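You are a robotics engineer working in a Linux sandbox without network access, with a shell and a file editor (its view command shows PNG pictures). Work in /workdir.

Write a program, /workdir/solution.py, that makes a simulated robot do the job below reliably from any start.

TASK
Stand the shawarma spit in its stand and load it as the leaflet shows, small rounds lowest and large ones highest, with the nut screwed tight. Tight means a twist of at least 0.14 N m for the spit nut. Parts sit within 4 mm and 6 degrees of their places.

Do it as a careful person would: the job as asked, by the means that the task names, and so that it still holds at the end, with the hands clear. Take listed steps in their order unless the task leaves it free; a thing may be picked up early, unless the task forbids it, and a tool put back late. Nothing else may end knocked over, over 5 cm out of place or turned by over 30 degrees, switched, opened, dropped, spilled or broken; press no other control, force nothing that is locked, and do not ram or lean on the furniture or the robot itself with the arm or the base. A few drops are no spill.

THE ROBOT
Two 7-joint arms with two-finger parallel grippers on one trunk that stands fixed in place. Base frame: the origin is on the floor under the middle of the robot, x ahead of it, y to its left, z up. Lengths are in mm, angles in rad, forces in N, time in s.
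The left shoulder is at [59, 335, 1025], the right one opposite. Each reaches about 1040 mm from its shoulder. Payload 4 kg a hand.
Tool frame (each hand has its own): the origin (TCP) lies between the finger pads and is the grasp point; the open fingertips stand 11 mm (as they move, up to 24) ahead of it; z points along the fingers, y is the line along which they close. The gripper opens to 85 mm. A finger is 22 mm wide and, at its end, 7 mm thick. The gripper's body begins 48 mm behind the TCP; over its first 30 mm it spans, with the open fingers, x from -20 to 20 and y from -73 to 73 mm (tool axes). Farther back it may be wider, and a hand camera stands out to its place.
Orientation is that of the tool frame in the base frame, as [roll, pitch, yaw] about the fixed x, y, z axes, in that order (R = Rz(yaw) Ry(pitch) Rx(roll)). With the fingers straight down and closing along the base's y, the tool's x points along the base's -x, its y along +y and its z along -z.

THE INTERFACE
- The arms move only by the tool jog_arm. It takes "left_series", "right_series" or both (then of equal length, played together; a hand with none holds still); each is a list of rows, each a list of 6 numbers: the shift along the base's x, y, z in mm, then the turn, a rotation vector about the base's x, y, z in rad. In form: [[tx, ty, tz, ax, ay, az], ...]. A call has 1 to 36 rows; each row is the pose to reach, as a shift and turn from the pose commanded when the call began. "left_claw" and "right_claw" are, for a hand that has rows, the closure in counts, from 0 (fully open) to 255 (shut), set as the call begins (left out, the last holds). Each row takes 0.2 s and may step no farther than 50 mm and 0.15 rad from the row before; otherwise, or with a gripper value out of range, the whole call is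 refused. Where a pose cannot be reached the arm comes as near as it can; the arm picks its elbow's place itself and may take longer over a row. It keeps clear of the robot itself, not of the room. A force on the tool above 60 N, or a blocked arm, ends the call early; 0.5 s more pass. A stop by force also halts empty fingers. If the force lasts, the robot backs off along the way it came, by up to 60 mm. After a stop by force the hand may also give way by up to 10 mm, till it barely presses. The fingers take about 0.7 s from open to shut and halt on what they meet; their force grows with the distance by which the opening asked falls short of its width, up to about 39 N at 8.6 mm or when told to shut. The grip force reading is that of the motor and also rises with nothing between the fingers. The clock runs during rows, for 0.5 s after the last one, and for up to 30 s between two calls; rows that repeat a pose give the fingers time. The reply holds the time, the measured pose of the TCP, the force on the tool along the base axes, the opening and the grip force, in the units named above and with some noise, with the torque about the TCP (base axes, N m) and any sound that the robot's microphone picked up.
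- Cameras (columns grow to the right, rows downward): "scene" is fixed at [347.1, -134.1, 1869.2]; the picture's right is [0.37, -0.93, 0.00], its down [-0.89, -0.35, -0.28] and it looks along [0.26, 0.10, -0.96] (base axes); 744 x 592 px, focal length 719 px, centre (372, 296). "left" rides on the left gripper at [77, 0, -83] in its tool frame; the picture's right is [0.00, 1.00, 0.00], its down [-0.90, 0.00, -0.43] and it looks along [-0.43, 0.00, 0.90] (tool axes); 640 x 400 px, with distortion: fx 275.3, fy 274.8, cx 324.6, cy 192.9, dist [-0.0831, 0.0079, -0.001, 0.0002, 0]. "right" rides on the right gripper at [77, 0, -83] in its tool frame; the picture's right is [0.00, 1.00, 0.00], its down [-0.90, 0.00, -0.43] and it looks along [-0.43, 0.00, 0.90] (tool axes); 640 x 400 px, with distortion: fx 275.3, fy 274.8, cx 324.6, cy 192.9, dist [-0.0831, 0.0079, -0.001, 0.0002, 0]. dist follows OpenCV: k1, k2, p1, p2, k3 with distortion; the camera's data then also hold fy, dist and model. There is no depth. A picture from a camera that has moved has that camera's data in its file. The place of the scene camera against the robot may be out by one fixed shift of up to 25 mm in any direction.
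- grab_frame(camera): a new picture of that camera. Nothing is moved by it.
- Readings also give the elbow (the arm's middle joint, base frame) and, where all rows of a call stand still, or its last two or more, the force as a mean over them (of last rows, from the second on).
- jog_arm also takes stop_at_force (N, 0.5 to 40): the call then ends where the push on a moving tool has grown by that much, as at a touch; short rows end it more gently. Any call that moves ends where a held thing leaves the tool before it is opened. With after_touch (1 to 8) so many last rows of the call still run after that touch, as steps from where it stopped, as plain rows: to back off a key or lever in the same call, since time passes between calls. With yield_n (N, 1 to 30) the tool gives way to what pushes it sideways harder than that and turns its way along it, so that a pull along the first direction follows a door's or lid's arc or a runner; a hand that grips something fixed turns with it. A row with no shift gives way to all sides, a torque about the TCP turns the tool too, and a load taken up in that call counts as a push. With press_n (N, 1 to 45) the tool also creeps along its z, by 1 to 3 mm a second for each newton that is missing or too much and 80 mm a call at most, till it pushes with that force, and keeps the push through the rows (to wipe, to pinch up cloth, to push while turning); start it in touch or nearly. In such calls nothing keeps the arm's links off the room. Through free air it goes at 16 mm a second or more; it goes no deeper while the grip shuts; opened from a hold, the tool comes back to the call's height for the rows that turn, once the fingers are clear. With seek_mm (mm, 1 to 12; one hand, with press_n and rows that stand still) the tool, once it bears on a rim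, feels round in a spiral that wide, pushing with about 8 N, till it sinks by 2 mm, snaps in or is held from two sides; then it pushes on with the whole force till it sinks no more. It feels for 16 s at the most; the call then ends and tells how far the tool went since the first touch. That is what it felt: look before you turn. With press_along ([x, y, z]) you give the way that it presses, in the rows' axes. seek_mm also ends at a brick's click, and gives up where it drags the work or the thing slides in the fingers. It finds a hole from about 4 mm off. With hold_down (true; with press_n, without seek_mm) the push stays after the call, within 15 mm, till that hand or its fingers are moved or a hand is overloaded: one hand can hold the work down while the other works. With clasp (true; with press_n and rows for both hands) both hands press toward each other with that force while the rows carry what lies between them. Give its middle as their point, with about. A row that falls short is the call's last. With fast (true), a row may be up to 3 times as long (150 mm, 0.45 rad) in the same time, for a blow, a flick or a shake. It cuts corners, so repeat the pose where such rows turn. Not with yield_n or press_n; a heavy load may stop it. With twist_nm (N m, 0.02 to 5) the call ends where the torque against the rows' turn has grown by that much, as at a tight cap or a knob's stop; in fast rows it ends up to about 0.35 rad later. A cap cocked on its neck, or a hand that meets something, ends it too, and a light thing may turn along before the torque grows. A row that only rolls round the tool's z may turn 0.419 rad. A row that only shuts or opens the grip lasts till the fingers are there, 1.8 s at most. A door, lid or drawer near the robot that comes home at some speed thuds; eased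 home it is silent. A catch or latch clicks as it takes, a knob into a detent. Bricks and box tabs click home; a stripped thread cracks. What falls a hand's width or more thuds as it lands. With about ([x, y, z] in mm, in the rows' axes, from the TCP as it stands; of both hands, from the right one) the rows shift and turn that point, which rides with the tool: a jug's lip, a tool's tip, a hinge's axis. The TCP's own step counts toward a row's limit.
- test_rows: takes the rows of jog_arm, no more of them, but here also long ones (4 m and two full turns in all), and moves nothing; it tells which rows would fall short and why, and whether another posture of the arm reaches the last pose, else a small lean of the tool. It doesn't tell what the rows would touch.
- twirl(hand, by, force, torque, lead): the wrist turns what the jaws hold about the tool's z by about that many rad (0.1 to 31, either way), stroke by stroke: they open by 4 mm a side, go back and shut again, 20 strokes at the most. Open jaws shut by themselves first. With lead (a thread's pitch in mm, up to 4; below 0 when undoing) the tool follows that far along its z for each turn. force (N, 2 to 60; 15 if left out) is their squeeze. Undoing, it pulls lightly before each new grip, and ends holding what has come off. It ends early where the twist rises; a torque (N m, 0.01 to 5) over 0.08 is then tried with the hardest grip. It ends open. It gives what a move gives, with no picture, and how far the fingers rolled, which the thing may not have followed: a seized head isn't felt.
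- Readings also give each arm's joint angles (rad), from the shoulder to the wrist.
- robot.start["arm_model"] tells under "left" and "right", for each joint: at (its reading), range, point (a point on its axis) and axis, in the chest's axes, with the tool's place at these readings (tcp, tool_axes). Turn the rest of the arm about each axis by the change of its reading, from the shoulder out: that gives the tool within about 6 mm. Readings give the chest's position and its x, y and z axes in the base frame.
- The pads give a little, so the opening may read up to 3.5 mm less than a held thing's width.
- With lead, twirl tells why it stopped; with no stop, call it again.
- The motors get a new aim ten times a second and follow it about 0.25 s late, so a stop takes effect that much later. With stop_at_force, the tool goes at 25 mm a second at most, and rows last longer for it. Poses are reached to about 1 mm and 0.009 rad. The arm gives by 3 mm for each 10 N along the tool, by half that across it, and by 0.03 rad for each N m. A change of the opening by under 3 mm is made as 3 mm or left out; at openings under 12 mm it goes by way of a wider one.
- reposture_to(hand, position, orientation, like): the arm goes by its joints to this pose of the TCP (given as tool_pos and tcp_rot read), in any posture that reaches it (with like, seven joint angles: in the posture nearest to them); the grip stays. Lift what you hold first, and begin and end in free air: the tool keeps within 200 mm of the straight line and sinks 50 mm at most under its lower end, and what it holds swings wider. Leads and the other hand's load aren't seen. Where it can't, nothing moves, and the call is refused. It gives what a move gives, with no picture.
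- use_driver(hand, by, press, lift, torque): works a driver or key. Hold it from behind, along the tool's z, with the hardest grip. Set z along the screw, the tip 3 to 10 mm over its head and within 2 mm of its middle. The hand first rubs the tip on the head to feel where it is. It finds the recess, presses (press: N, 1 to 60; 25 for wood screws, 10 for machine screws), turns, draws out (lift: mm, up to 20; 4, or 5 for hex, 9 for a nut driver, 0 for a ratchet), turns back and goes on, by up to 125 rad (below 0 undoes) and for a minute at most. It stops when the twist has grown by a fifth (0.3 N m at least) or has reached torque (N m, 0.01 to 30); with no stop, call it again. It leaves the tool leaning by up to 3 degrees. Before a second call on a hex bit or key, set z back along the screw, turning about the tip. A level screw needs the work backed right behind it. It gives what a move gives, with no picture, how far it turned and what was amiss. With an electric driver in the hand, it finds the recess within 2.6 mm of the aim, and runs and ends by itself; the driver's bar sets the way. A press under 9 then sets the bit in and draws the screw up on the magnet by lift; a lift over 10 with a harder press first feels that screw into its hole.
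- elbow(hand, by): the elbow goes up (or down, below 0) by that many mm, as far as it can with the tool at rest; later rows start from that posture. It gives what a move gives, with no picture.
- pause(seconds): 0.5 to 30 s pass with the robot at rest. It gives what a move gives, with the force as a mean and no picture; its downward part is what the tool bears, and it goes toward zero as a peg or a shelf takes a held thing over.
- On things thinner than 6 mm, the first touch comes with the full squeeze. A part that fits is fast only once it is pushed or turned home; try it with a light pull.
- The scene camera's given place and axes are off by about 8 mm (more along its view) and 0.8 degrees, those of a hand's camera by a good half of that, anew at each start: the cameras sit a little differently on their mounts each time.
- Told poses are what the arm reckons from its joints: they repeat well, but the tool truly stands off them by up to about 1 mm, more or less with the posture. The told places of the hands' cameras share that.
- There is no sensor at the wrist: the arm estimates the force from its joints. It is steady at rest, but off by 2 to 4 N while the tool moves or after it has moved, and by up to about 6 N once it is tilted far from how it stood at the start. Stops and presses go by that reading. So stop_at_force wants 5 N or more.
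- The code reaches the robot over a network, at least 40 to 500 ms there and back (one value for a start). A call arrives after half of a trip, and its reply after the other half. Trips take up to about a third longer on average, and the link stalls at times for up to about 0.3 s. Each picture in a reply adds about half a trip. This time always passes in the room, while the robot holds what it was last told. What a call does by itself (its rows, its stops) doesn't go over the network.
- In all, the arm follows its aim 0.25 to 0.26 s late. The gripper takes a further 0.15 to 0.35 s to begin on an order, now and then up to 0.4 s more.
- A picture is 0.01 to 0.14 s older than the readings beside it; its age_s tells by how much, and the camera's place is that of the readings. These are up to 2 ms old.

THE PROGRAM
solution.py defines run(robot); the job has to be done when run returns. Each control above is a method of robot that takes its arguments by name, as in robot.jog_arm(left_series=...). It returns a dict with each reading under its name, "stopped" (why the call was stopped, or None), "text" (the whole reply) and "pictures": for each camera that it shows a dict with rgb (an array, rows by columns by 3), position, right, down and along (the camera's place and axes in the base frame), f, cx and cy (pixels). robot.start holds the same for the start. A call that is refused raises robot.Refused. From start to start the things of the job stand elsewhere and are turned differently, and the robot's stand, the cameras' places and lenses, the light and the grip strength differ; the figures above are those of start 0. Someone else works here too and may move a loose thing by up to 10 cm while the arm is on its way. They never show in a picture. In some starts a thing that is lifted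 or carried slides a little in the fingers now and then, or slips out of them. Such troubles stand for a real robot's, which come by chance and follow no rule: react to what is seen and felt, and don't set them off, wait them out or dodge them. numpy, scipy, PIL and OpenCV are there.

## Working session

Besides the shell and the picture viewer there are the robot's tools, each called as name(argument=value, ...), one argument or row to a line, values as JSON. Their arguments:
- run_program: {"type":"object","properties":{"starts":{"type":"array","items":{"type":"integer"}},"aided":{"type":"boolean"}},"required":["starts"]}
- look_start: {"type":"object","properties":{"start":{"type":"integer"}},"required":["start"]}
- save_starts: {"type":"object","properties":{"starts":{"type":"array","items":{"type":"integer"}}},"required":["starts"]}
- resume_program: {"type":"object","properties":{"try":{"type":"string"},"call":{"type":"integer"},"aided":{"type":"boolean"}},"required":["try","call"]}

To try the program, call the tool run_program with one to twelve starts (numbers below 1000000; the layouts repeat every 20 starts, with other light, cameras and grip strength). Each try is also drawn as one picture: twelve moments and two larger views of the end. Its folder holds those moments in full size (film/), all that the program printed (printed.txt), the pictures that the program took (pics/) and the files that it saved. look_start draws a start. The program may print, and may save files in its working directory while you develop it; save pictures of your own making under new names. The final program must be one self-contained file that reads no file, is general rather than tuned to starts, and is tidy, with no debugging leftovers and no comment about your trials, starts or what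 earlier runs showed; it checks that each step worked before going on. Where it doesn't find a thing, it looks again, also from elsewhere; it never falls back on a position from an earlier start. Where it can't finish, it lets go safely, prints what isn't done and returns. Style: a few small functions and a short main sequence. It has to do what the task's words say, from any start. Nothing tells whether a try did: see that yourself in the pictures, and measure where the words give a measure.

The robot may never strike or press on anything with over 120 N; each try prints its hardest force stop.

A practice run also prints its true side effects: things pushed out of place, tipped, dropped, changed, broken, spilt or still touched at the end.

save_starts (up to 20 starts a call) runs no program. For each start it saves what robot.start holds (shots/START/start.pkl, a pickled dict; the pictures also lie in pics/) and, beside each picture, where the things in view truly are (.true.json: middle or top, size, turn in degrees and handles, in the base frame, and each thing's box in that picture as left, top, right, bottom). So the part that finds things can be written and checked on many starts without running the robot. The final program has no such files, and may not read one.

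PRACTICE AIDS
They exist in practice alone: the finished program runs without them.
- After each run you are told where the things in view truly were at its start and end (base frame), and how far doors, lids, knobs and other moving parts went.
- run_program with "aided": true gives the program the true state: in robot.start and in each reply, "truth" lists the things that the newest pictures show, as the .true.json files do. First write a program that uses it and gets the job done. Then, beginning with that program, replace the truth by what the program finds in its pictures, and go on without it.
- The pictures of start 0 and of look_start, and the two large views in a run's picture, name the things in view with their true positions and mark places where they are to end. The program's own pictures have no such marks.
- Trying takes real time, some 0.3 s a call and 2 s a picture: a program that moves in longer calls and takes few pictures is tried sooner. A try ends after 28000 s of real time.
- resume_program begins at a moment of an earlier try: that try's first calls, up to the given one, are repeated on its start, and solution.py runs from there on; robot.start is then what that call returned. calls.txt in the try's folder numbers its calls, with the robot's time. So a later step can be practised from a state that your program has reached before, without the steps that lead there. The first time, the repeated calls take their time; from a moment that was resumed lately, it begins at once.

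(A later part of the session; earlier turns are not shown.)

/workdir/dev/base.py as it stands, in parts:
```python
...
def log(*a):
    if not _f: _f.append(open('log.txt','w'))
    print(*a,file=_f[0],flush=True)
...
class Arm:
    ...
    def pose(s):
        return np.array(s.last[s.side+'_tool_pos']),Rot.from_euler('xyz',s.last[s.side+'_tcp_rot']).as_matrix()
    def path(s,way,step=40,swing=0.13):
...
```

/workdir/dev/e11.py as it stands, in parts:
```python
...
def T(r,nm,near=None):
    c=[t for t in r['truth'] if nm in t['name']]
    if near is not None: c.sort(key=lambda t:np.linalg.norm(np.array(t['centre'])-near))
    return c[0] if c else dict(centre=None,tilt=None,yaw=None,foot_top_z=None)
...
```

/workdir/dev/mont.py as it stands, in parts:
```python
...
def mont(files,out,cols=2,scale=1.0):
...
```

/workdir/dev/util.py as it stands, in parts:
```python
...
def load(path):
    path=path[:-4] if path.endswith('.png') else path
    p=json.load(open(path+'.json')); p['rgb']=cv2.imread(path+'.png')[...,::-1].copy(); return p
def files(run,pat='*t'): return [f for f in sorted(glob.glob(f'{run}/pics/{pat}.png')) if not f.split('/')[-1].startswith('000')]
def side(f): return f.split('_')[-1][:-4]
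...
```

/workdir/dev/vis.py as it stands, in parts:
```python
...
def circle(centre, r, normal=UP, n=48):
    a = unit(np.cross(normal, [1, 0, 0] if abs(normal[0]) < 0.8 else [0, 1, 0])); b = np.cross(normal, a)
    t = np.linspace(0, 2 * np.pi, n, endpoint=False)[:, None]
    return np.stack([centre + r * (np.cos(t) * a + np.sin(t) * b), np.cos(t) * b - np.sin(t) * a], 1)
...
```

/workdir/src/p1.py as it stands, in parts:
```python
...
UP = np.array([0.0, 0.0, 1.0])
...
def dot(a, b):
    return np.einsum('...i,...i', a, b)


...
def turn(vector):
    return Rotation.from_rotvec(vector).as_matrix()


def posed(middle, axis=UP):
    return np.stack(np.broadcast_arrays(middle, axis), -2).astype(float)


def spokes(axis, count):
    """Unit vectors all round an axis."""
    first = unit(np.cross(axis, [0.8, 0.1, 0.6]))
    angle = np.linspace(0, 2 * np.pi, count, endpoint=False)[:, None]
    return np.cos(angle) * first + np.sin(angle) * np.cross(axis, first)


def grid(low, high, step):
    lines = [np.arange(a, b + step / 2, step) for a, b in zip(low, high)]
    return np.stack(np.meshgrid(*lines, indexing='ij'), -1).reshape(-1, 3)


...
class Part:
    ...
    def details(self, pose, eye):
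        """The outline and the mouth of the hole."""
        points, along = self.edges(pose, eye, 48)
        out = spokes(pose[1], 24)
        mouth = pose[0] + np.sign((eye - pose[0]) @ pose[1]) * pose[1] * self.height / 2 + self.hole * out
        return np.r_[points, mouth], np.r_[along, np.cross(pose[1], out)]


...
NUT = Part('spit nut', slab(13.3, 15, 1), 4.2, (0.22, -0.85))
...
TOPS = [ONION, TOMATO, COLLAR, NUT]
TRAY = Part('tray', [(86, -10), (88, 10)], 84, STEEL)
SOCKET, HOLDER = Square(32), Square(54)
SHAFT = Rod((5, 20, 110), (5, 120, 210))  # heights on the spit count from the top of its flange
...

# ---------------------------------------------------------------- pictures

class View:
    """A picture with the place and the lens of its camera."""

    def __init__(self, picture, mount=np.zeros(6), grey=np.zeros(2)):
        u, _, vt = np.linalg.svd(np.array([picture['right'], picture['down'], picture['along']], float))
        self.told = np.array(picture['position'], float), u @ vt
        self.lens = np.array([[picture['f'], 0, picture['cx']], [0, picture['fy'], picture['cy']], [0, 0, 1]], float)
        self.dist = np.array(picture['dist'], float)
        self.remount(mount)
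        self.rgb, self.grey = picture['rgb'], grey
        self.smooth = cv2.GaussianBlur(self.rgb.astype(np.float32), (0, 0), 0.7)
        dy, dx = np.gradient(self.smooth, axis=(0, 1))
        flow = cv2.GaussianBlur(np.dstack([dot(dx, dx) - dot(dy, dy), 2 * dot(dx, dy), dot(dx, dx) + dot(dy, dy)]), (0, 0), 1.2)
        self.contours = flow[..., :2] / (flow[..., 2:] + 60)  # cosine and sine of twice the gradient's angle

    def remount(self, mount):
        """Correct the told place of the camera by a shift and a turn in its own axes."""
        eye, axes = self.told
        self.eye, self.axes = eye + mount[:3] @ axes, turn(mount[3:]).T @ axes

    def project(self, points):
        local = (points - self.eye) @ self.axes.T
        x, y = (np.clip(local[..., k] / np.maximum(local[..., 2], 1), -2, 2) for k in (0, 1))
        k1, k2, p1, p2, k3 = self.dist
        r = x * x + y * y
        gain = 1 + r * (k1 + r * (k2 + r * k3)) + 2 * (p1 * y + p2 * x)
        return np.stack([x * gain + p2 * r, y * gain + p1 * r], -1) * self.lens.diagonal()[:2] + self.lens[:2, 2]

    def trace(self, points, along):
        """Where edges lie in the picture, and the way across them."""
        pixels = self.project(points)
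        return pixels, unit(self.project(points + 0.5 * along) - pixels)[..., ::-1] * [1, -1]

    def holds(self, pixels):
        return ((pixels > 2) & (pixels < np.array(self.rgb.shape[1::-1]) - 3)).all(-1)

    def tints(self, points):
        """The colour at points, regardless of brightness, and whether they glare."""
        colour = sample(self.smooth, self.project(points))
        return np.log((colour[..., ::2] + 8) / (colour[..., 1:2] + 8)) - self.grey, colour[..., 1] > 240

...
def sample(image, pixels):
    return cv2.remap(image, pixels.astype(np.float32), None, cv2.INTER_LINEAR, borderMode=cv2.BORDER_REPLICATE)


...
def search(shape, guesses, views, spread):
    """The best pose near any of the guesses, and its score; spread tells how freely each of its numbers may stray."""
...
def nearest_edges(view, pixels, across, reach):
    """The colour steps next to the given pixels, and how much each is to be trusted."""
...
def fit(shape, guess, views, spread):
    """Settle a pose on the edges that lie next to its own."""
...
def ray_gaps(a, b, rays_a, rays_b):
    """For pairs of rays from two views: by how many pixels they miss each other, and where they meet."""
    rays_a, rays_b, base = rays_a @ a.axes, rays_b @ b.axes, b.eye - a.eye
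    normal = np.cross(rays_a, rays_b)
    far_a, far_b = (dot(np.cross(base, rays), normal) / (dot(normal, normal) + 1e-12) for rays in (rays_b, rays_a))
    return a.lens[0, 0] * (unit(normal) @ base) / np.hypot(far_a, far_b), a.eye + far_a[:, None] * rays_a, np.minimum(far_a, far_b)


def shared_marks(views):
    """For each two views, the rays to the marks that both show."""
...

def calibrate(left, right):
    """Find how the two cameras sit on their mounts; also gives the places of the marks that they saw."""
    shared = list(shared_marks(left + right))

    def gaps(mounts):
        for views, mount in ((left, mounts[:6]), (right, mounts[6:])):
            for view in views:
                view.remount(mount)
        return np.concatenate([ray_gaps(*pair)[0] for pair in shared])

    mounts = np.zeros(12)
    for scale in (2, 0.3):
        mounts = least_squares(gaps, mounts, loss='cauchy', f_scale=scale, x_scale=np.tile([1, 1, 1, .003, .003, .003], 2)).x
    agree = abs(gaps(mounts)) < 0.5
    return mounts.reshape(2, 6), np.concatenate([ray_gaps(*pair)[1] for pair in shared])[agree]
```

```bash
cd /workdir; cat > dev/t13.py <<'E'
import sys,pickle,time; sys.path[:0]=['dev','src']
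exec(open('src/p1.py').read()+open('src/p2.py').read()); from util import *
TM={0:[0.68,-0.43,-0.25,-4.33,4.12,-8.54,4.78,-5.5,-0.96,-5.85,-1.94,1.02],1:[-7.04,0,2.22,0.16,-7.9,3.43,-2.82,-3.76,-2.45,-15.2,-4.29,6.37],2:[2.74,-1.81,-4.13,-2.88,-0.43,2.6,-3.09,0.94,14.42,8.08,17.89,-4.95],3:[-1.1,-0.76,-4.93,-0.6,7.68,1.91,1.63,2.76,7.47,2.96,-4.83,8.9]}
TM={s:np.reshape(m,(2,6))*[1,1,1,1e-3,1e-3,1e-3] for s,m in TM.items()}
def toolview(f,mount):
    p=load(f); a=np.arctan2(0.43,0.9)
    p.update(position=[77,0,-83],right=[0,1,0],down=[-np.cos(a),0,-np.sin(a)],along=[-np.sin(a),0,np.cos(a)]); return View(p,mount)
if __name__=='__main__':
    for s in (0,1,2,3):
      st=pickle.load(open(f'shots/{s}/start.pkl','rb'))
      for sd in ('left','right'):
        p=st['pictures'][sd]; R=Rotation.from_euler('xyz',st[sd+'_tcp_rot']).as_matrix()
        print(s,sd,(np.array(p['position'])-st[sd+'_tool_pos'])@R,(np.array(p['along'])@R).round(4).tolist(),p['f'],p['fy'],p['cx'],p['cy'],p['dist'],st[sd+'_gripper_width'])
    ims=[]
    for s,k in ((0,0),(1,5),(2,1),(3,4)):
        f=files(f'runs/007_start{s}')[k]; v=toolview(f,TM[s][k%2])
        for sg in (-1,1):
            C=np.array([(x,sg*y,z) for x in (-11,11) for y in (42.6,49.6) for z in (-26,11)])
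            px=v.project(C); c=np.array([px[:,0].mean(),px[:,1].mean()]); K=3.6; M=np.array([[K,0,200-K*c[0]],[0,K,230-K*c[1]]])
            im=cv2.warpAffine((255*(v.rgb[...,::-1]/255.)**.6).astype(np.uint8),M,(400,460),flags=cv2.INTER_CUBIC)
            for p in px@M[:,:2].T+M[:,2]: cv2.circle(im,tuple(np.round(p).astype(int).tolist()),2,(0,255,0),-1)
            ims.append(im)
    mont(ims,'v/a.png',4)
E
python3 dev/t13.py
```

```text
0 left [ 77.2    0.78 -82.9 ] [-0.4303, -0.0008, 0.9027] 275.3 274.8 324.6 192.9 [-0.08  0.01 -0.    0.    0.  ] 85.2
0 right [ 77.5    0.86 -83.6 ] [-0.4294, -0.0006, 0.9031] 275.3 274.8 324.6 192.9 [-0.08  0.01 -0.    0.    0.  ] 85.2
1 left [ 77.33  -0.8  -82.86] [-0.4295, 0.0006, 0.9031] 275.3 274.8 324.6 192.9 [-0.08  0.01 -0.    0.    0.  ] 85.3
1 right [ 76.53  -0.99 -83.95] [-0.4294, -0.0004, 0.9031] 275.3 274.8 324.6 192.9 [-0.08  0.01 -0.    0.    0.  ] 85.3
2 left [ 76.2   0.8 -82.8] [-0.4308, 0.0011, 0.9024] 275.3 274.8 324.6 192.9 [-0.08  0.01 -0.    0.    0.  ] 85.3
2 right [ 77.4    0.82 -83.5 ] [-0.4311, 0.0016, 0.9023] 275.3 274.8 324.6 192.9 [-0.08  0.01 -0.    0.    0.  ] 85.3
3 left [ 77.3  -0.2 -82.5] [-0.4297, -0.0011, 0.9029] 275.3 274.8 324.6 192.9 [-0.08  0.01 -0.    0.    0.  ] 85.0
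3 right [ 77.57  -1.21 -83.55] [-0.4308, -0.0001, 0.9024] 275.3 274.8 324.6 192.9 [-0.08  0.01 -0.    0.    0.  ] 85.0
```

View /workdir/v/a.png

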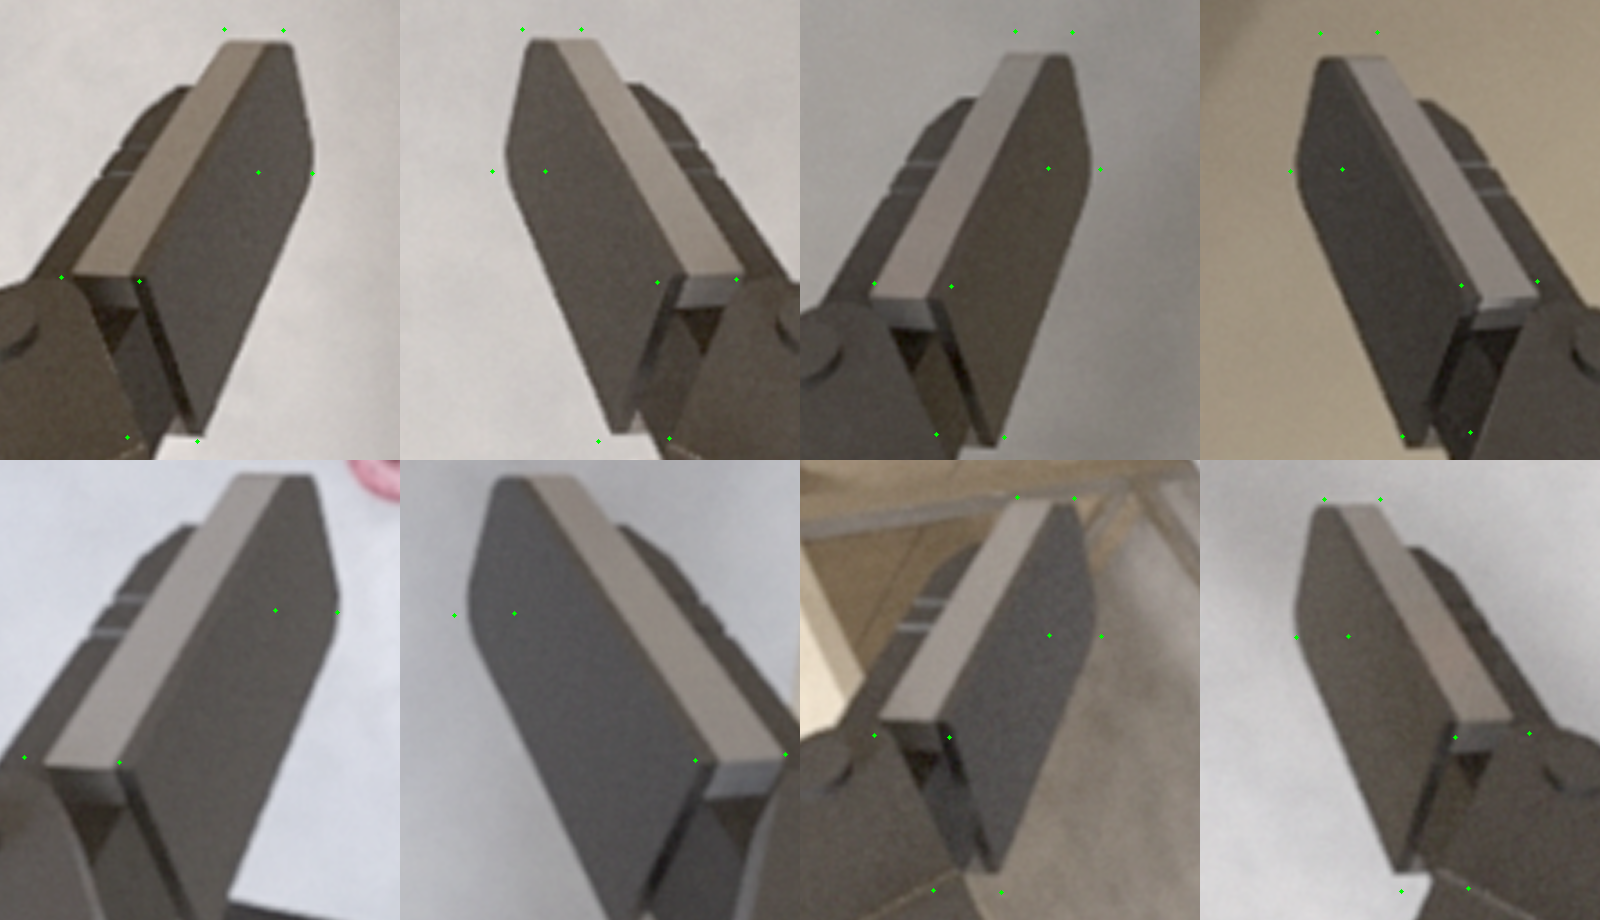

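```bash
cd /workdir; cat > dev/t14.py <<'E'
import sys,pickle,time,re; sys.path[:0]=['dev','src']
exec(open('src/p1.py').read()+open('src/p2.py').read()); from util import *
a=np.radians(25.46); Cm=np.array([[0,1,0],[-np.cos(a),0,-np.sin(a)],[-np.sin(a),0,np.cos(a)]])
for s in (0,1,2):
    L=[np.array(re.search(r'\[(.*?)\]',l).group(1).split(),float) for l in open(f'runs/007_start{s}/log.txt') if l.startswith('survey')]
    fs=files(f'runs/007_start{s}')[:14]
    D=[]
    for f,p in zip(fs,L):
        v=View(load(f)); R=v.axes.T@Cm; D.append((v.eye-p)@R)
    D=np.array(D); print(s); print(D[0::2].T); print(D[1::2].T)
print(open(fs[0][:-4]+'.json').read())
E
python3 dev/t14.py
```

```text
0
[[ 76.31  77.32  76.21  76.11  77.03  76.33  76.47]
 [ -0.71  -0.48  -0.6   -0.13  -0.9   -0.24  -0.89]
 [-83.16 -83.   -82.82 -82.76 -82.89 -83.21 -82.5 ]]
[[ 76.59  76.1   77.22  77.39  76.12  77.66  76.36]
 [ -0.71  -0.6   -0.48  -1.4   -0.48  -1.41  -0.52]
 [-83.74 -83.24 -84.16 -84.35 -83.93 -83.4  -83.92]]
1
[[ 76.3   76.09  77.12  77.1   75.69  76.77  76.18]
 [  0.53   0.11   0.86   0.89   0.04   0.77   0.09]
 [-82.84 -83.08 -83.49 -82.69 -83.2  -82.7  -83.08]]
[[ 76.58  78.13  75.99  75.89  77.75  76.33  77.68]
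 [  1.25   0.25   0.98   0.27   0.83   0.46   1.06]
 [-83.62 -83.67 -83.43 -83.62 -84.03 -83.85 -83.24]]
2
[[ 77.22  77.57  76.29  76.35  77.64  76.58  77.31]
 [ -0.85  -0.68  -0.66  -0.74  -0.59  -0.94  -0.33]
 [-82.54 -82.58 -82.72 -82.44 -82.77 -83.27 -81.95]]
[[ 77.02  76.18  77.8   77.28  76.62  78.1   76.45]
 [ -1.32  -1.15  -0.73  -0.82  -1.03  -1.3   -0.84]
 [-83.44 -82.65 -83.31 -83.53 -83.6  -82.85 -83.57]]
{"position": [586.0, 266.4, 1220.0], "right": [-0.1789, -0.9839, -0.0017], "down": [-0.981, 0.1786, -0.0756], "along": [0.0747, -0.0119, -0.9971], "f": 275.3, "cx": 324.6, "cy": 192.9, "fy": 274.8, "dist": [-0.0831, 0.0079, -0.001, 0.0002, 0], "model": "radial", "age_s": 0.033}
```

```bash
cd /workdir; cat > dev/t15.py <<'E'
import sys,pickle,time,re; sys.path[:0]=['dev','src']
exec(open('src/p1.py').read()+open('src/p2.py').read()); from util import *
a=np.radians(25.46); Cm=np.array([[0,1,0],[-np.cos(a),0,-np.sin(a)],[-np.sin(a),0,np.cos(a)]])
C=pickle.load(open('dev/cal.pkl','rb'))
for s in range(4):
    fs=files(f'runs/007_start{s}')[:14]; V=[View(load(f),*C[s,side(f)]) for f in fs]
    L=[np.array(re.search(r'\[(.*?)\]',l).group(1).split(),float) for l in open(f'runs/007_start{s}/log.txt') if l.startswith('survey')]
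    D=np.array([v.told[0]-v.told[1].T@Cm@[77,0,-83]-p for v,p in zip(V,L)]); print(s,'cam-tool, base: L',D[0::2].mean(0),D[0::2].std(0),'R',D[1::2].mean(0),D[1::2].std(0))
    T={t['name']:np.array(t['centre']) for t in json.load(open(f'shots/{s}/pics/000_scene.true.json'))['things']}
    things=[(SOCKET,posed([690,0,774.],[1,0,0])),(HOLDER,posed([625,170,744.],[1,0,0])),(SHAFT,posed([625,170,780.]))]+[(p,posed([c for n,c in T.items() if p.name in n][0])) for p in TOPS]
    shared=list(shared_marks(V))
    def setm(x):
        for k,v in enumerate(V): y=x[9*(k%2):9*(k%2)+9]; v.remount(y[:6]); v.eye=v.eye+y[6:]
    x=np.r_[C[s,'left'][0],0,0,0,C[s,'right'][0],0,0,0]
    def res(x,found,w):
        setm(x)
        return np.concatenate([tr*dot(v.project(P)-px,ac) for v,P,ac,px,tr in found]+[w*ray_gaps(*p)[0] for p in shared])
    for w in (1,):
      for reach in (4,3,2,2):
        setm(x); found=[]
        for v in V:
            P,A=map(np.concatenate,zip(*[sh.details(po,v.eye) for sh,po in things])); px,ac=v.trace(P,A); found.append((v,P,ac,*nearest_edges(v,px,ac,reach)))
        x=least_squares(res,x,loss='cauchy',f_scale=reach/5,args=(found,w),x_scale=np.tile([1,1,1,.003,.003,.003,1,1,1],2)).x
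      setm(x); g=np.concatenate([ray_gaps(*p)[0] for p in shared])
      print(x.reshape(2,9)*[1,1,1,1e3,1e3,1e3,1,1,1],'sift med',np.median(abs(g)).round(3))
      off=[]
      for v,P,ac,px,tr in found:
        off.append(least_squares(lambda d:tr*dot(v.project(P)+d-px,ac),np.zeros(2),loss='cauchy',f_scale=.5).x)
      print('   per-view px',np.array(off).T.round(1).tolist())
E
python3 dev/t15.py
```

```text
0 cam-tool, base: L [-0.23  0.76 -0.31] [0.25 0.13 0.19] R [-0.91  0.8   0.6 ] [0.28 0.19 0.25]
[[-0.21  0.57 -0.09 -2.52  2.56 -5.21  0.38 -2.01 -0.07]
 [ 5.27 -2.47 -3.45 -3.05 -3.82  1.54  2.09 -0.57 -1.61]] sift med 0.205
   per-view px [[-0.0, -0.0, -0.1, -0.0, -0.1, -0.0, -0.1, 0.0, -0.1, -0.2, 0.1, 0.0, -0.0, 0.0], [0.1, 0.0, 0.0, -0.1, -0.1, 0.3, -0.2, -0.1, -0.0, -0.1, 0.2, -0.1, -0.1, 0.0]]
1 cam-tool, base: L [-0.71 -0.54 -0.31] [0.16 0.13 0.17] R [-0.18 -1.21  0.52] [0.23 0.12 0.21]
[[ -6.85  -0.6    2.15  -1.    -7.43   2.33  -0.17   0.51  -0.2 ]
 [ -3.03  -4.13  -1.25 -14.92  -0.4    2.77  -0.38   2.36   0.61]] sift med 0.213
   per-view px [[0.2, 0.0, -0.1, -0.2, -0.1, 0.1, 0.1, -0.1, 0.0, 0.2, -0.0, 0.1, -0.1, -0.1], [-0.1, -0.0, -0.1, -0.1, -0.0, -0.2, -0.2, 0.2, 0.1, 0.2, 0.1, 0.0, 0.0, 0.1]]
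2 cam-tool, base: L [ 0.46  0.83 -0.33] [0.13 0.1  0.2 ] R [-0.33  1.13  0.35] [0.27 0.3  0.26]
[[ 2.43 -1.48 -3.61 -2.34 -1.7   4.87  0.22 -1.11  0.73]
 [-2.36  0.83 13.75  6.95 13.06 -1.26  0.24 -2.18 -1.32]] sift med 0.23
   per-view px [[0.1, -0.1, -0.1, 0.1, -0.1, 0.0, 0.2, 0.0, -0.2, -0.2, -0.1, 0.1, 0.1, 0.1], [-0.0, -0.1, 0.1, -0.0, -0.0, 0.2, 0.0, -0.0, 0.1, -0.1, 0.1, -0.1, -0.1, 0.1]]
3 cam-tool, base: L [-1.05 -0.4  -0.28] [0.22 0.17 0.16] R [-0.66 -1.3   0.39] [0.17 0.21 0.26]
[[-0.35  0.85 -6.53  0.51  6.26  2.36  1.37  0.44 -0.02]
 [ 1.29  5.49  4.03  4.6  -3.52  7.54  2.47  0.82 -2.44]] sift med 0.258
   per-view px [[-0.0, 0.0, -0.1, 0.0, 0.1, -0.1, 0.4, 0.0, -0.0, -0.1, -0.1, -0.0, -0.1, -0.0], [-0.1, 0.1, -0.0, -0.0, 0.1, 0.1, 0.1, 0.1, 0.1, 0.0, 0.0, -0.1, 0.1, -0.1]]
```

```bash
cd /workdir; python3 - <<'E'
s=open('src/p1.py').read()
s=s.replace('''def __init__(self, picture, mount=np.zeros(6), grey=np.zeros(2)):
        u, _, vt = np.linalg.svd(np.array([picture['right'], picture['down'], picture['along']], float))
        self.told = np.array(picture['position'], float), u @ vt
''','''def __init__(self, picture, tool, mount, grey):
        u, _, vt = np.linalg.svd(np.array([picture['right'], picture['down'], picture['along']], float))
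        self.told = tool + CAMERA_AXES @ CAMERA @ u @ vt, u @ vt
''')
s=s.replace('''        """Correct the told place of the camera by a shift and a turn in its own axes."""
        eye, axes = self.told
        self.eye, self.axes = eye + mount[:3] @ axes, turn(mount[3:]).T @ axes
''','''        """Correct the camera's place by a shift and a turn on its mount, and by a shift of its whole arm."""
        eye, axes = self.told
        self.eye, self.axes = eye + mount[0] @ axes + mount[2], turn(mount[1]).T @ axes
''')
s=s.replace('''# ---------------------------------------------------------------- pictures

''','''# ---------------------------------------------------------------- pictures

CAMERA = np.array([77.0, 0.0, -83.0])  # the hand camera in the tool frame
CAMERA_AXES = np.array([[0, 1, 0], [-0.903, 0, -0.43], [-0.43, 0, 0.903]])


''')
i=s.index('def calibrate(')
s=s[:i]+'''def calibrate(left, right):
    """Find how the two cameras sit on their mounts; also gives the places of the marks that they saw."""
    shared = list(shared_marks(left + right))

    def mounts(errors):
        shifts, turns = errors[:12].reshape(2, 2, 3)
        return np.stack([5 * shifts, 0.008 * turns, np.outer([0.6, -0.6], errors[12:])], 1)

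    def gaps(errors):
        for views, mount in zip((left, right), mounts(errors)):
            for view in views:
                view.remount(mount)
        return np.concatenate([ray_gaps(*pair)[0] for pair in shared])

    errors = np.zeros(15)
    for scale in (2, 0.3):
        errors = least_squares(lambda e: np.r_[gaps(e), np.tile(0.1 * e, 16)], errors, loss='cauchy', f_scale=scale).x
    agree = abs(gaps(errors)) < 0.5
    return mounts(errors), np.concatenate([ray_gaps(*pair)[1] for pair in shared])[agree]
'''
open('src/p1.py','w').write(s)
E
cat > dev/old.py <<'E'
"views of the older runs, whose tool readings were not saved with the pictures"
import re,pickle,os
def survey_views(s):
    fs=files(f'runs/007_start{s}')[:14]
    L=[np.array(re.search(r'\[(.*?)\]',l).group(1).split(),float) for l in open(f'runs/007_start{s}/log.txt') if l.startswith('survey')]
    V=[View(load(f),p,np.zeros((3,3)),np.zeros(2)) for f,p in zip(fs,L)]
    D=np.array([np.array(load(f)['position'])-v.eye for f,v in zip(fs,V)])
    M,P=calibrate(V[0::2],V[1::2]); cal={}
    for k in (0,1):
        g=grid((400,-500,740),(860,500,740),20)[:,None]
        grey=np.median(np.concatenate([v.tints(g)[0][v.holds(v.project(g))] for v in V[k::2]]),0)
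        for v in V[k::2]: v.grey=grey
        cal[('left','right')[k]]=M[k],grey,D[k::2].mean(0)
    pickle.dump(cal,open(f'dev/cal{s}.pkl','wb'))
    return V,M,P
def old_view(f,s):
    M,grey,d=pickle.load(open(f'dev/cal{s}.pkl','rb'))[side(f)]; p=load(f)
    v=View(p,np.zeros(3),np.zeros((3,3)),grey)
    return View(p,np.array(p['position'])-d-v.eye,M,grey)
E
cat > dev/t16.py <<'E'
import sys,pickle,time; sys.path[:0]=['dev','src']
exec(open('src/p1.py').read()+open('src/p2.py').read()); from util import *; exec(open('dev/old.py').read())
class Circle:
    def __init__(s,r): s.r=r
    def details(s,pose,eye):
        o=spokes(pose[1],48); return pose[0]+s.r*o,np.cross(pose[1],o)
ims=[]
for s in range(4):
    V,M,P=survey_views(s); print(s,(M*[[1],[1e3],[1]]).reshape(2,9))
    T={t['name']:np.array(t['centre']) for t in json.load(open(f'shots/{s}/pics/000_scene.true.json'))['things']}
    things=[(SOCKET,posed([690,0,774.],[1,0,0])),(HOLDER,posed([625,170,744.],[1,0,0])),(TRAY,posed([690,0,750.]))]+[(p,posed([c for n,c in T.items() if p.name in n][0])) for p in TOPS]
    print('   ',*[(fit(sh,po,V,(2,2,2,0,0,0))[0]-po[0]).round(1) for sh,po in things])
    print('   rim',*[(r,(fit(Circle(r),posed([690,0,760.]),V,(2,2,2,0,0,0))[0]-[690,0,760]).round(1)) for r in (83,84,85,87,88)])
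    for k in (0,1):
        p=load(files(f'runs/007_start{s}')[4+k]); p.update(zip(('right','down','along'),CAMERA_AXES)); m=M[k].copy(); m[2]=0; v=View(p,np.zeros(3),m,0)
        yy,zz=np.meshgrid(np.r_[np.arange(-53,-37,.1),np.arange(37,53,.1)],np.arange(16,-30,-.1))
        im=sample((255*(v.rgb[...,::-1]/255.)**.6).astype(np.uint8),v.project(np.stack([11+0*yy,yy,zz],-1)))
        for y in (104,215): cv2.line(im,(y,0),(y,460),(0,255,0),1)
        cv2.line(im,(0,50),(320,50),(0,255,0),1); cv2.line(im,(0,420),(320,420),(0,255,0),1); ims.append(im)
mont(ims,'v/a.png',4)
E
python3 dev/t16.py
```

```text
0 [[-0.13  1.4   0.22 -0.97  0.22  0.08  0.1   0.07  0.51]
 [ 5.4  -2.48 -3.53 -3.52 -4.58  2.27 -0.1  -0.07 -0.51]]
    [-0.8  1.  -1.6] [-1.2  2.  -0.3] [ 1.2 -0.7 -3.5] [-1.2  1.  -2. ] [-1.5  0.4 -2. ] [-2.4  0.2 -3.2] [0.1 2.3 0.1]
   rim (83, array([-0.3,  0.7,  2. ])) (84, array([-1. ,  0.5,  0.2])) (85, array([-0.8,  0.8, -2. ])) (87, array([ 1.3,  0.4, -3.8])) (88, array([ 1.7,  0.5, -4. ]))
1 [[ -5.98  -1.62   3.08  -1.72  -8.89   1.05  -0.37  -0.58  -0.8 ]
 [ -4.42  -4.37  -1.58 -16.15   2.01   2.83   0.37   0.58   0.8 ]]
    [ 1.2 -0.5 -1. ] [ 0.7 -0.9 -0.8] [ 1.2 -0.  -1.5] [ 0.8  0.1 -0.9] [ 0.5 -0.3 -0.5] [ 1.1 -0.2 -1. ] [ 1.3 -1.  -0.1]
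   rim (83, array([ 1.2, -1. ,  2.1])) (84, array([ 1. , -0.7, -0.1])) (85, array([ 1.3, -1.4, -1.7])) (87, array([ 2.6, -1. , -3.8])) (88, array([ 2. , -0.7, -3.5]))
2 [[ 3.17 -1.73 -2.78 -2.07 -3.71  5.4   0.66  0.38  0.22]
 [-2.5   0.51 13.91  6.41 12.84 -1.12 -0.66 -0.38 -0.22]]
    [ 0.3  0.8 -1. ] [-0.2  1.3  0.3] [ 1.8 -0.4 -3.8] [-0.4  1.7 -1.1] [-0.1  1.5 -1.3] [-1.1  0.2 -2.3] [0.4 0.9 0.8]
   rim (83, array([0.2, 0.8, 2.7])) (84, array([-0.1,  1.1,  0.1])) (85, array([ 0.3,  0.7, -1.3])) (87, array([ 2.2,  0.5, -3.3])) (88, array([ 2.6,  0.5, -3.1]))
3 [[ 0.6   0.7  -7.09 -0.3   4.94  2.37 -0.67  0.19  0.64]
 [ 1.78  5.52  4.41  4.38 -4.28  7.5   0.67 -0.19 -0.64]]
    [-1.1 -0.2  0.8] [-1.6 -0.1  1.5] [ 0.4 -1.3 -2.9] [-1.7 -0.3  0.9] [-0.9  0.7  1.3] [-1.2 -0.1  0.2] [-1.4  0.1  2. ]
   rim (83, array([-0.9, -0.9,  4. ])) (84, array([-1.3, -0.5,  1.7])) (85, array([-1. , -0.8,  0.2])) (87, array([ 0.6, -0.5, -2.1])) (88, array([ 1. , -0.4, -2.1]))
```

View /workdir/v/a.png

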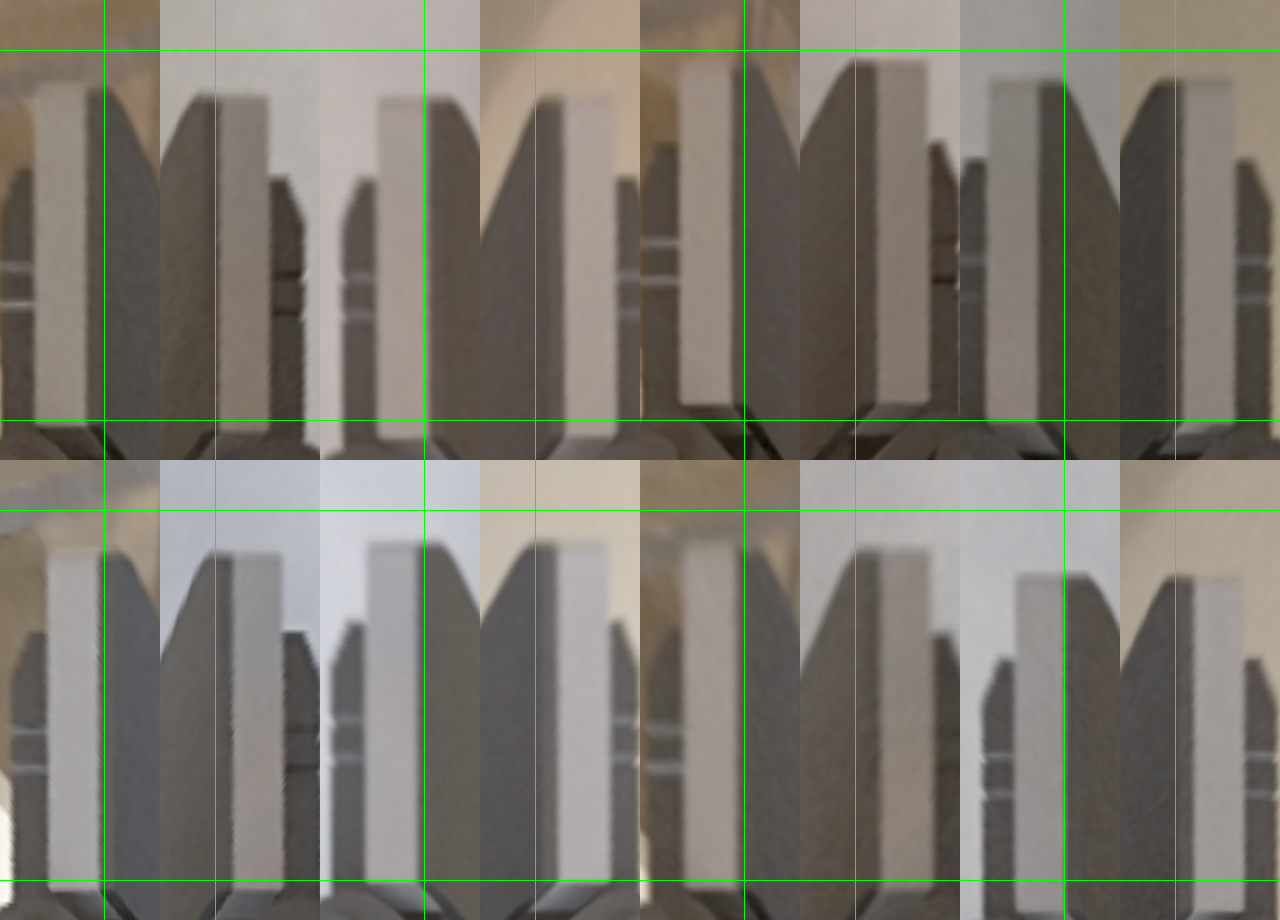

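```bash
cd /workdir; grep -h -E "^grip" runs/007_start[0123]/log.txt runs/009_start2/log.txt | sed -E 's/.* w ([0-9.]+) ([0-9.]+).*/\1:\2/' | tr '\n' ' '; echo; grep -h -E "^(home|watch|high|turned|over)" runs/009_start2/log.txt runs/007_start2/log.txt | sed -E 's/ e \[.* w [0-9.]+ [0-9.]+//' | cut -c1-150 | head -34; cat > dev/t17.py <<'E'
import sys,pickle,time; sys.path[:0]=['dev','src']
exec(open('src/p1.py').read()+open('src/p2.py').read()); from util import *; exec(open('dev/old.py').read())
for f in ('012_start2/pics/467_left','011_start2/pics/347_left','011_start2/pics/353_left','012_start2/pics/347_left'):
    v=old_view('runs/'+f+'.png',2); z=1001.5 if '467' in f else 1007.5
    pose,sc=search(NUT,posed(grid((684,-6,z),(696,6,z),1)),[v],(1,1,0,0,0,0)); pose=fit(NUT,pose,[v],(1,1,0,0,0,0))
    for r in (12.4,12.8,13.2):
        ring=sample(v.smooth,v.project(pose[0]+7*UP+r*spokes(UP,360))[None])[0].sum(1); F=np.fft.rfft(ring)/180; k=np.argsort(-abs(F[12:60]))[:3]+12
        print(f,pose[0],round(sc,2),r,k,abs(F[k]),np.angle(F[k[0]],1).round())
E
python3 dev/t17.py; cat runs/013_start4/printed.txt | tail -5; ls runs/013_start4
```

```text
9.5:39.1 6.0:37.9 13.3:12.1 13.3:15.1 13.3:10.2 13.3:14.8 13.3:14.4 13.3:11.6 13.3:9.2 13.3:17.5 13.3:15.9 13.3:18.2 54.4:5.6 9.7:34.1 6.0:33.6 13.2:10.7 13.2:12.0 13.2:7.8 13.2:10.0 13.2:11.0 13.2:10.3 13.2:6.8 13.2:14.8 13.2:14.3 13.2:15.3 52.4:0.1 53.2:5.3 9.6:41.4 6.1:41.3 13.3:16.2 13.3:14.2 13.3:11.5 13.3:16.2 13.3:16.1 13.3:15.7 13.3:8.3 13.3:19.9 13.3:19.5 13.3:19.1 54.5:6.0 9.8:34.9 5.9:34.6 52.8:5.0 52.5:7.0 35.7:41.5 0.0:31.2 
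watch l 448.7 [ 613.1   77.4 1134.4] [-0.39  0.31 -0.65  1.97  1.24 -0.45 -0.81] [ 175  384 1426]
turned r 465.0 [ 512.8 -141.3  875.8] [-0.74  0.96 -1.22  2.21 -1.13 -0.29  2.15] [ 305 -568 1271]
high r 467.6 [ 620.2 -130.3 1060.4] [-0.13  0.39 -0.25  1.64 -0.76  0.74  1.37] [ 216 -355 1414]
over r 470.1 [ 686.    -6.1 1041.6] [ 0.17  0.59 -0.18  1.37 -0.62  0.64  1.08] [ 289 -295 1375]
turned r 494.2 [ 610.7 -245.3  879.1] [-0.54  0.72 -0.47  1.87 -1.    0.48  2.07] [ 293 -476 1342]
high r 496.2 [ 620.8 -130.9 1060.5] [-0.17  0.39 -0.31  1.64 -0.73  0.72  1.34] [ 215 -363 1414]
over r 498.7 [ 685.8   -6.1 1044.7] [ 0.15  0.59 -0.22  1.36 -0.58  0.64  1.04] [ 290 -300 1375]
turned r 522.6 [ 511.7 -339.9  876. ] [-0.93  0.68 -0.58  2.06 -0.89  0.56  2.23] [ 209 -543 1355]
high r 525.1 [ 620.1 -130.1 1060.9] [-0.27  0.41 -0.45  1.64 -0.66  0.68  1.3 ] [ 217 -380 1411]
over r 527.5 [ 685.6   -6.5 1041.4] [ 0.1   0.6  -0.31  1.36 -0.49  0.61  0.98] [ 295 -313 1373]
watch r 541.1 [ 613.4  -77.  1134.4] [-0.78  0.85 -1.61  1.96 -1.12 -0.34  1.92] [ 274 -559 1306]
turned l 551.8 [546.8 194.2 876.4] [-0.82  0.92 -1.09  2.1   1.    0.11  0.13] [ 277  578 1286]
high l 554.6 [ 619.4  130.7 1059.5] [-0.72  0.85 -1.48  1.62  0.7   0.69  0.22] [ 286  545 1306]
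over l 557.0 [ 685.1    7.1 1040.8] [-0.3   0.91 -1.26  1.35  0.78  0.68  0.1 ] [ 370  437 1287]
home l 55.5 [ 580.   269.9 1079.8] [-0.69  0.14 -0.69  2.29  0.51 -0.4  -0.28] [  96  369 1442]
home r 60.3 [ 580.1 -269.6 1080.1] [-0.01  0.09  0.05  2.32  0.67 -0.47 -0.48] [  98 -336 1443]
over l 72.3 [684.6   2.2 899.3] [ 0.44  0.73 -0.1   1.83 -0.27 -0.39  0.26] [ 316  214 1339]
watch l 83.4 [ 626.8   63.4 1113.4] [-0.61  0.55 -1.16  1.88  0.81 -0.04 -0.24] [ 230  460 1387]
over r 98.3 [ 653.9  -18.5 1020.3] [ 0.04  0.89 -0.62  2.14  0.03 -1.34 -1.1 ] [ 385 -325 1292]
over r 131.4 [ 652.9  -20.  1024.4] [ 0.02  0.89 -0.64  2.14  0.03 -1.33 -1.09] [ 382 -329 1294]
watch r 154.8 [ 627.2  -62.8 1112.4] [-0.04  0.3  -0.28  1.9   1.4  -0.45 -1.04] [ 184 -340 1426]
over l 168.3 [ 652.1   19.6 1024.9] [-0.23  1.19 -1.13  2.13  0.03 -1.33 -0.59] [ 435  428 1188]
over l 201.2 [ 648.    21.7 1024.4] [-0.2   1.11 -1.03  2.15  0.02 -1.34 -0.7 ] [ 424  410 1218]
over l 233.9 [ 643.3   24.2 1024.6] [-0.17  1.06 -0.98  2.17  0.02 -1.35 -0.77] [ 417  400 1236]
watch l 257.1 [ 626.5   63.1 1112.7] [-0.54  0.48 -1.02  1.88  1.33 -0.13 -0.8 ] [ 218  434 1400]
over r 272.4 [ 644.3  -24.3 1025.1] [ 0.05  0.86 -0.59  2.17  0.03 -1.35 -1.14] [ 376 -321 1302]
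over r 304.4 [ 644.2  -23.7 1024.3] [ 0.02  0.88 -0.65  2.17  0.02 -1.36 -1.09] [ 382 -330 1295]
over r 335.0 [ 648.   -21.5 1024.7] [-0.02  0.92 -0.72  2.15  0.02 -1.34 -1.03] [ 389 -345 1285]
over r 365.4 [ 635.2  -29.  1024.8] [ 0.04  0.86 -0.6   2.21  0.02 -1.38 -1.13] [ 376 -323 1302]
watch r 385.6 [ 626.9  -63.2 1112. ] [-0.04  0.31 -0.29  1.9   1.4  -0.46 -1.04] [ 185 -341 1425]
over l 399.8 [ 635.1   29.  1024.8] [-0.07  0.93 -0.78  2.2   0.02 -1.37 -0.98] [ 393  360 1280]
over l 428.7 [ 635.5   29.2 1024.9] [-0.12  0.99 -0.87  2.2   0.02 -1.39 -0.89] [ 405  378 1260]
watch l 447.7 [ 627.2   62.5 1113. ] [-0.36  0.38 -0.73  1.89  1.4  -0.28 -0.96] [ 199  390 1416]
home r 459.8 [ 580.2 -269.9 1080. ] [-0.1   0.09 -0.05  2.31  0.66 -0.46 -0.47] [  97 -338 1443]
012_start2/pics/467_left [ 690.17    0.86 1001.5 ] 0.7 12.4 [24 23 48] [7.59 2.85 2.22] 147.0
012_start2/pics/467_left [ 690.17    0.86 1001.5 ] 0.7 12.8 [24 22 48] [32.41  7.01  6.62] 149.0
012_start2/pics/467_left [ 690.17    0.86 1001.5 ] 0.7 13.2 [24 25 22] [56.7  19.39 13.31] 149.0
011_start2/pics/347_left [ 690.05    0.81 1007.5 ] 0.69 12.4 [24 23 12] [6.51 2.66 2.06] -146.0
011_start2/pics/347_left [ 690.05    0.81 1007.5 ] 0.69 12.8 [24 48 22] [33.45  5.9   5.37] -143.0
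011_start2/pics/347_left [ 690.05    0.81 1007.5 ] 0.69 13.2 [24 25 23] [66.73 21.22 15.86] -141.0
011_start2/pics/353_left [ 689.98    0.64 1007.5 ] 0.67 12.4 [24 23 48] [8.89 4.84 2.51] 1.0
011_start2/pics/353_left [ 689.98    0.64 1007.5 ] 0.67 12.8 [24 23 22] [36.38  8.63  8.62] 5.0
011_start2/pics/353_left [ 689.98    0.64 1007.5 ] 0.67 13.2 [24 25 21] [60.03 21.46 18.61] 5.0
012_start2/pics/347_left [ 690.14   -0.71 1007.5 ] 0.67 12.4 [24 12 13] [6.8  5.19 3.43] 73.0
012_start2/pics/347_left [ 690.14   -0.71 1007.5 ] 0.67 12.8 [24 48 12] [36.12  7.2   5.89] 74.0
012_start2/pics/347_left [ 690.14   -0.71 1007.5 ] 0.67 13.2 [24 48 21] [79.22 12.55 11.75] 74.0
           ~~~~~~~~~~~~^^
Refused: row 1 steps farther than a row can; nothing moved
calls.txt
film
film.png
log.txt
pics
printed.txt
solution.py
```

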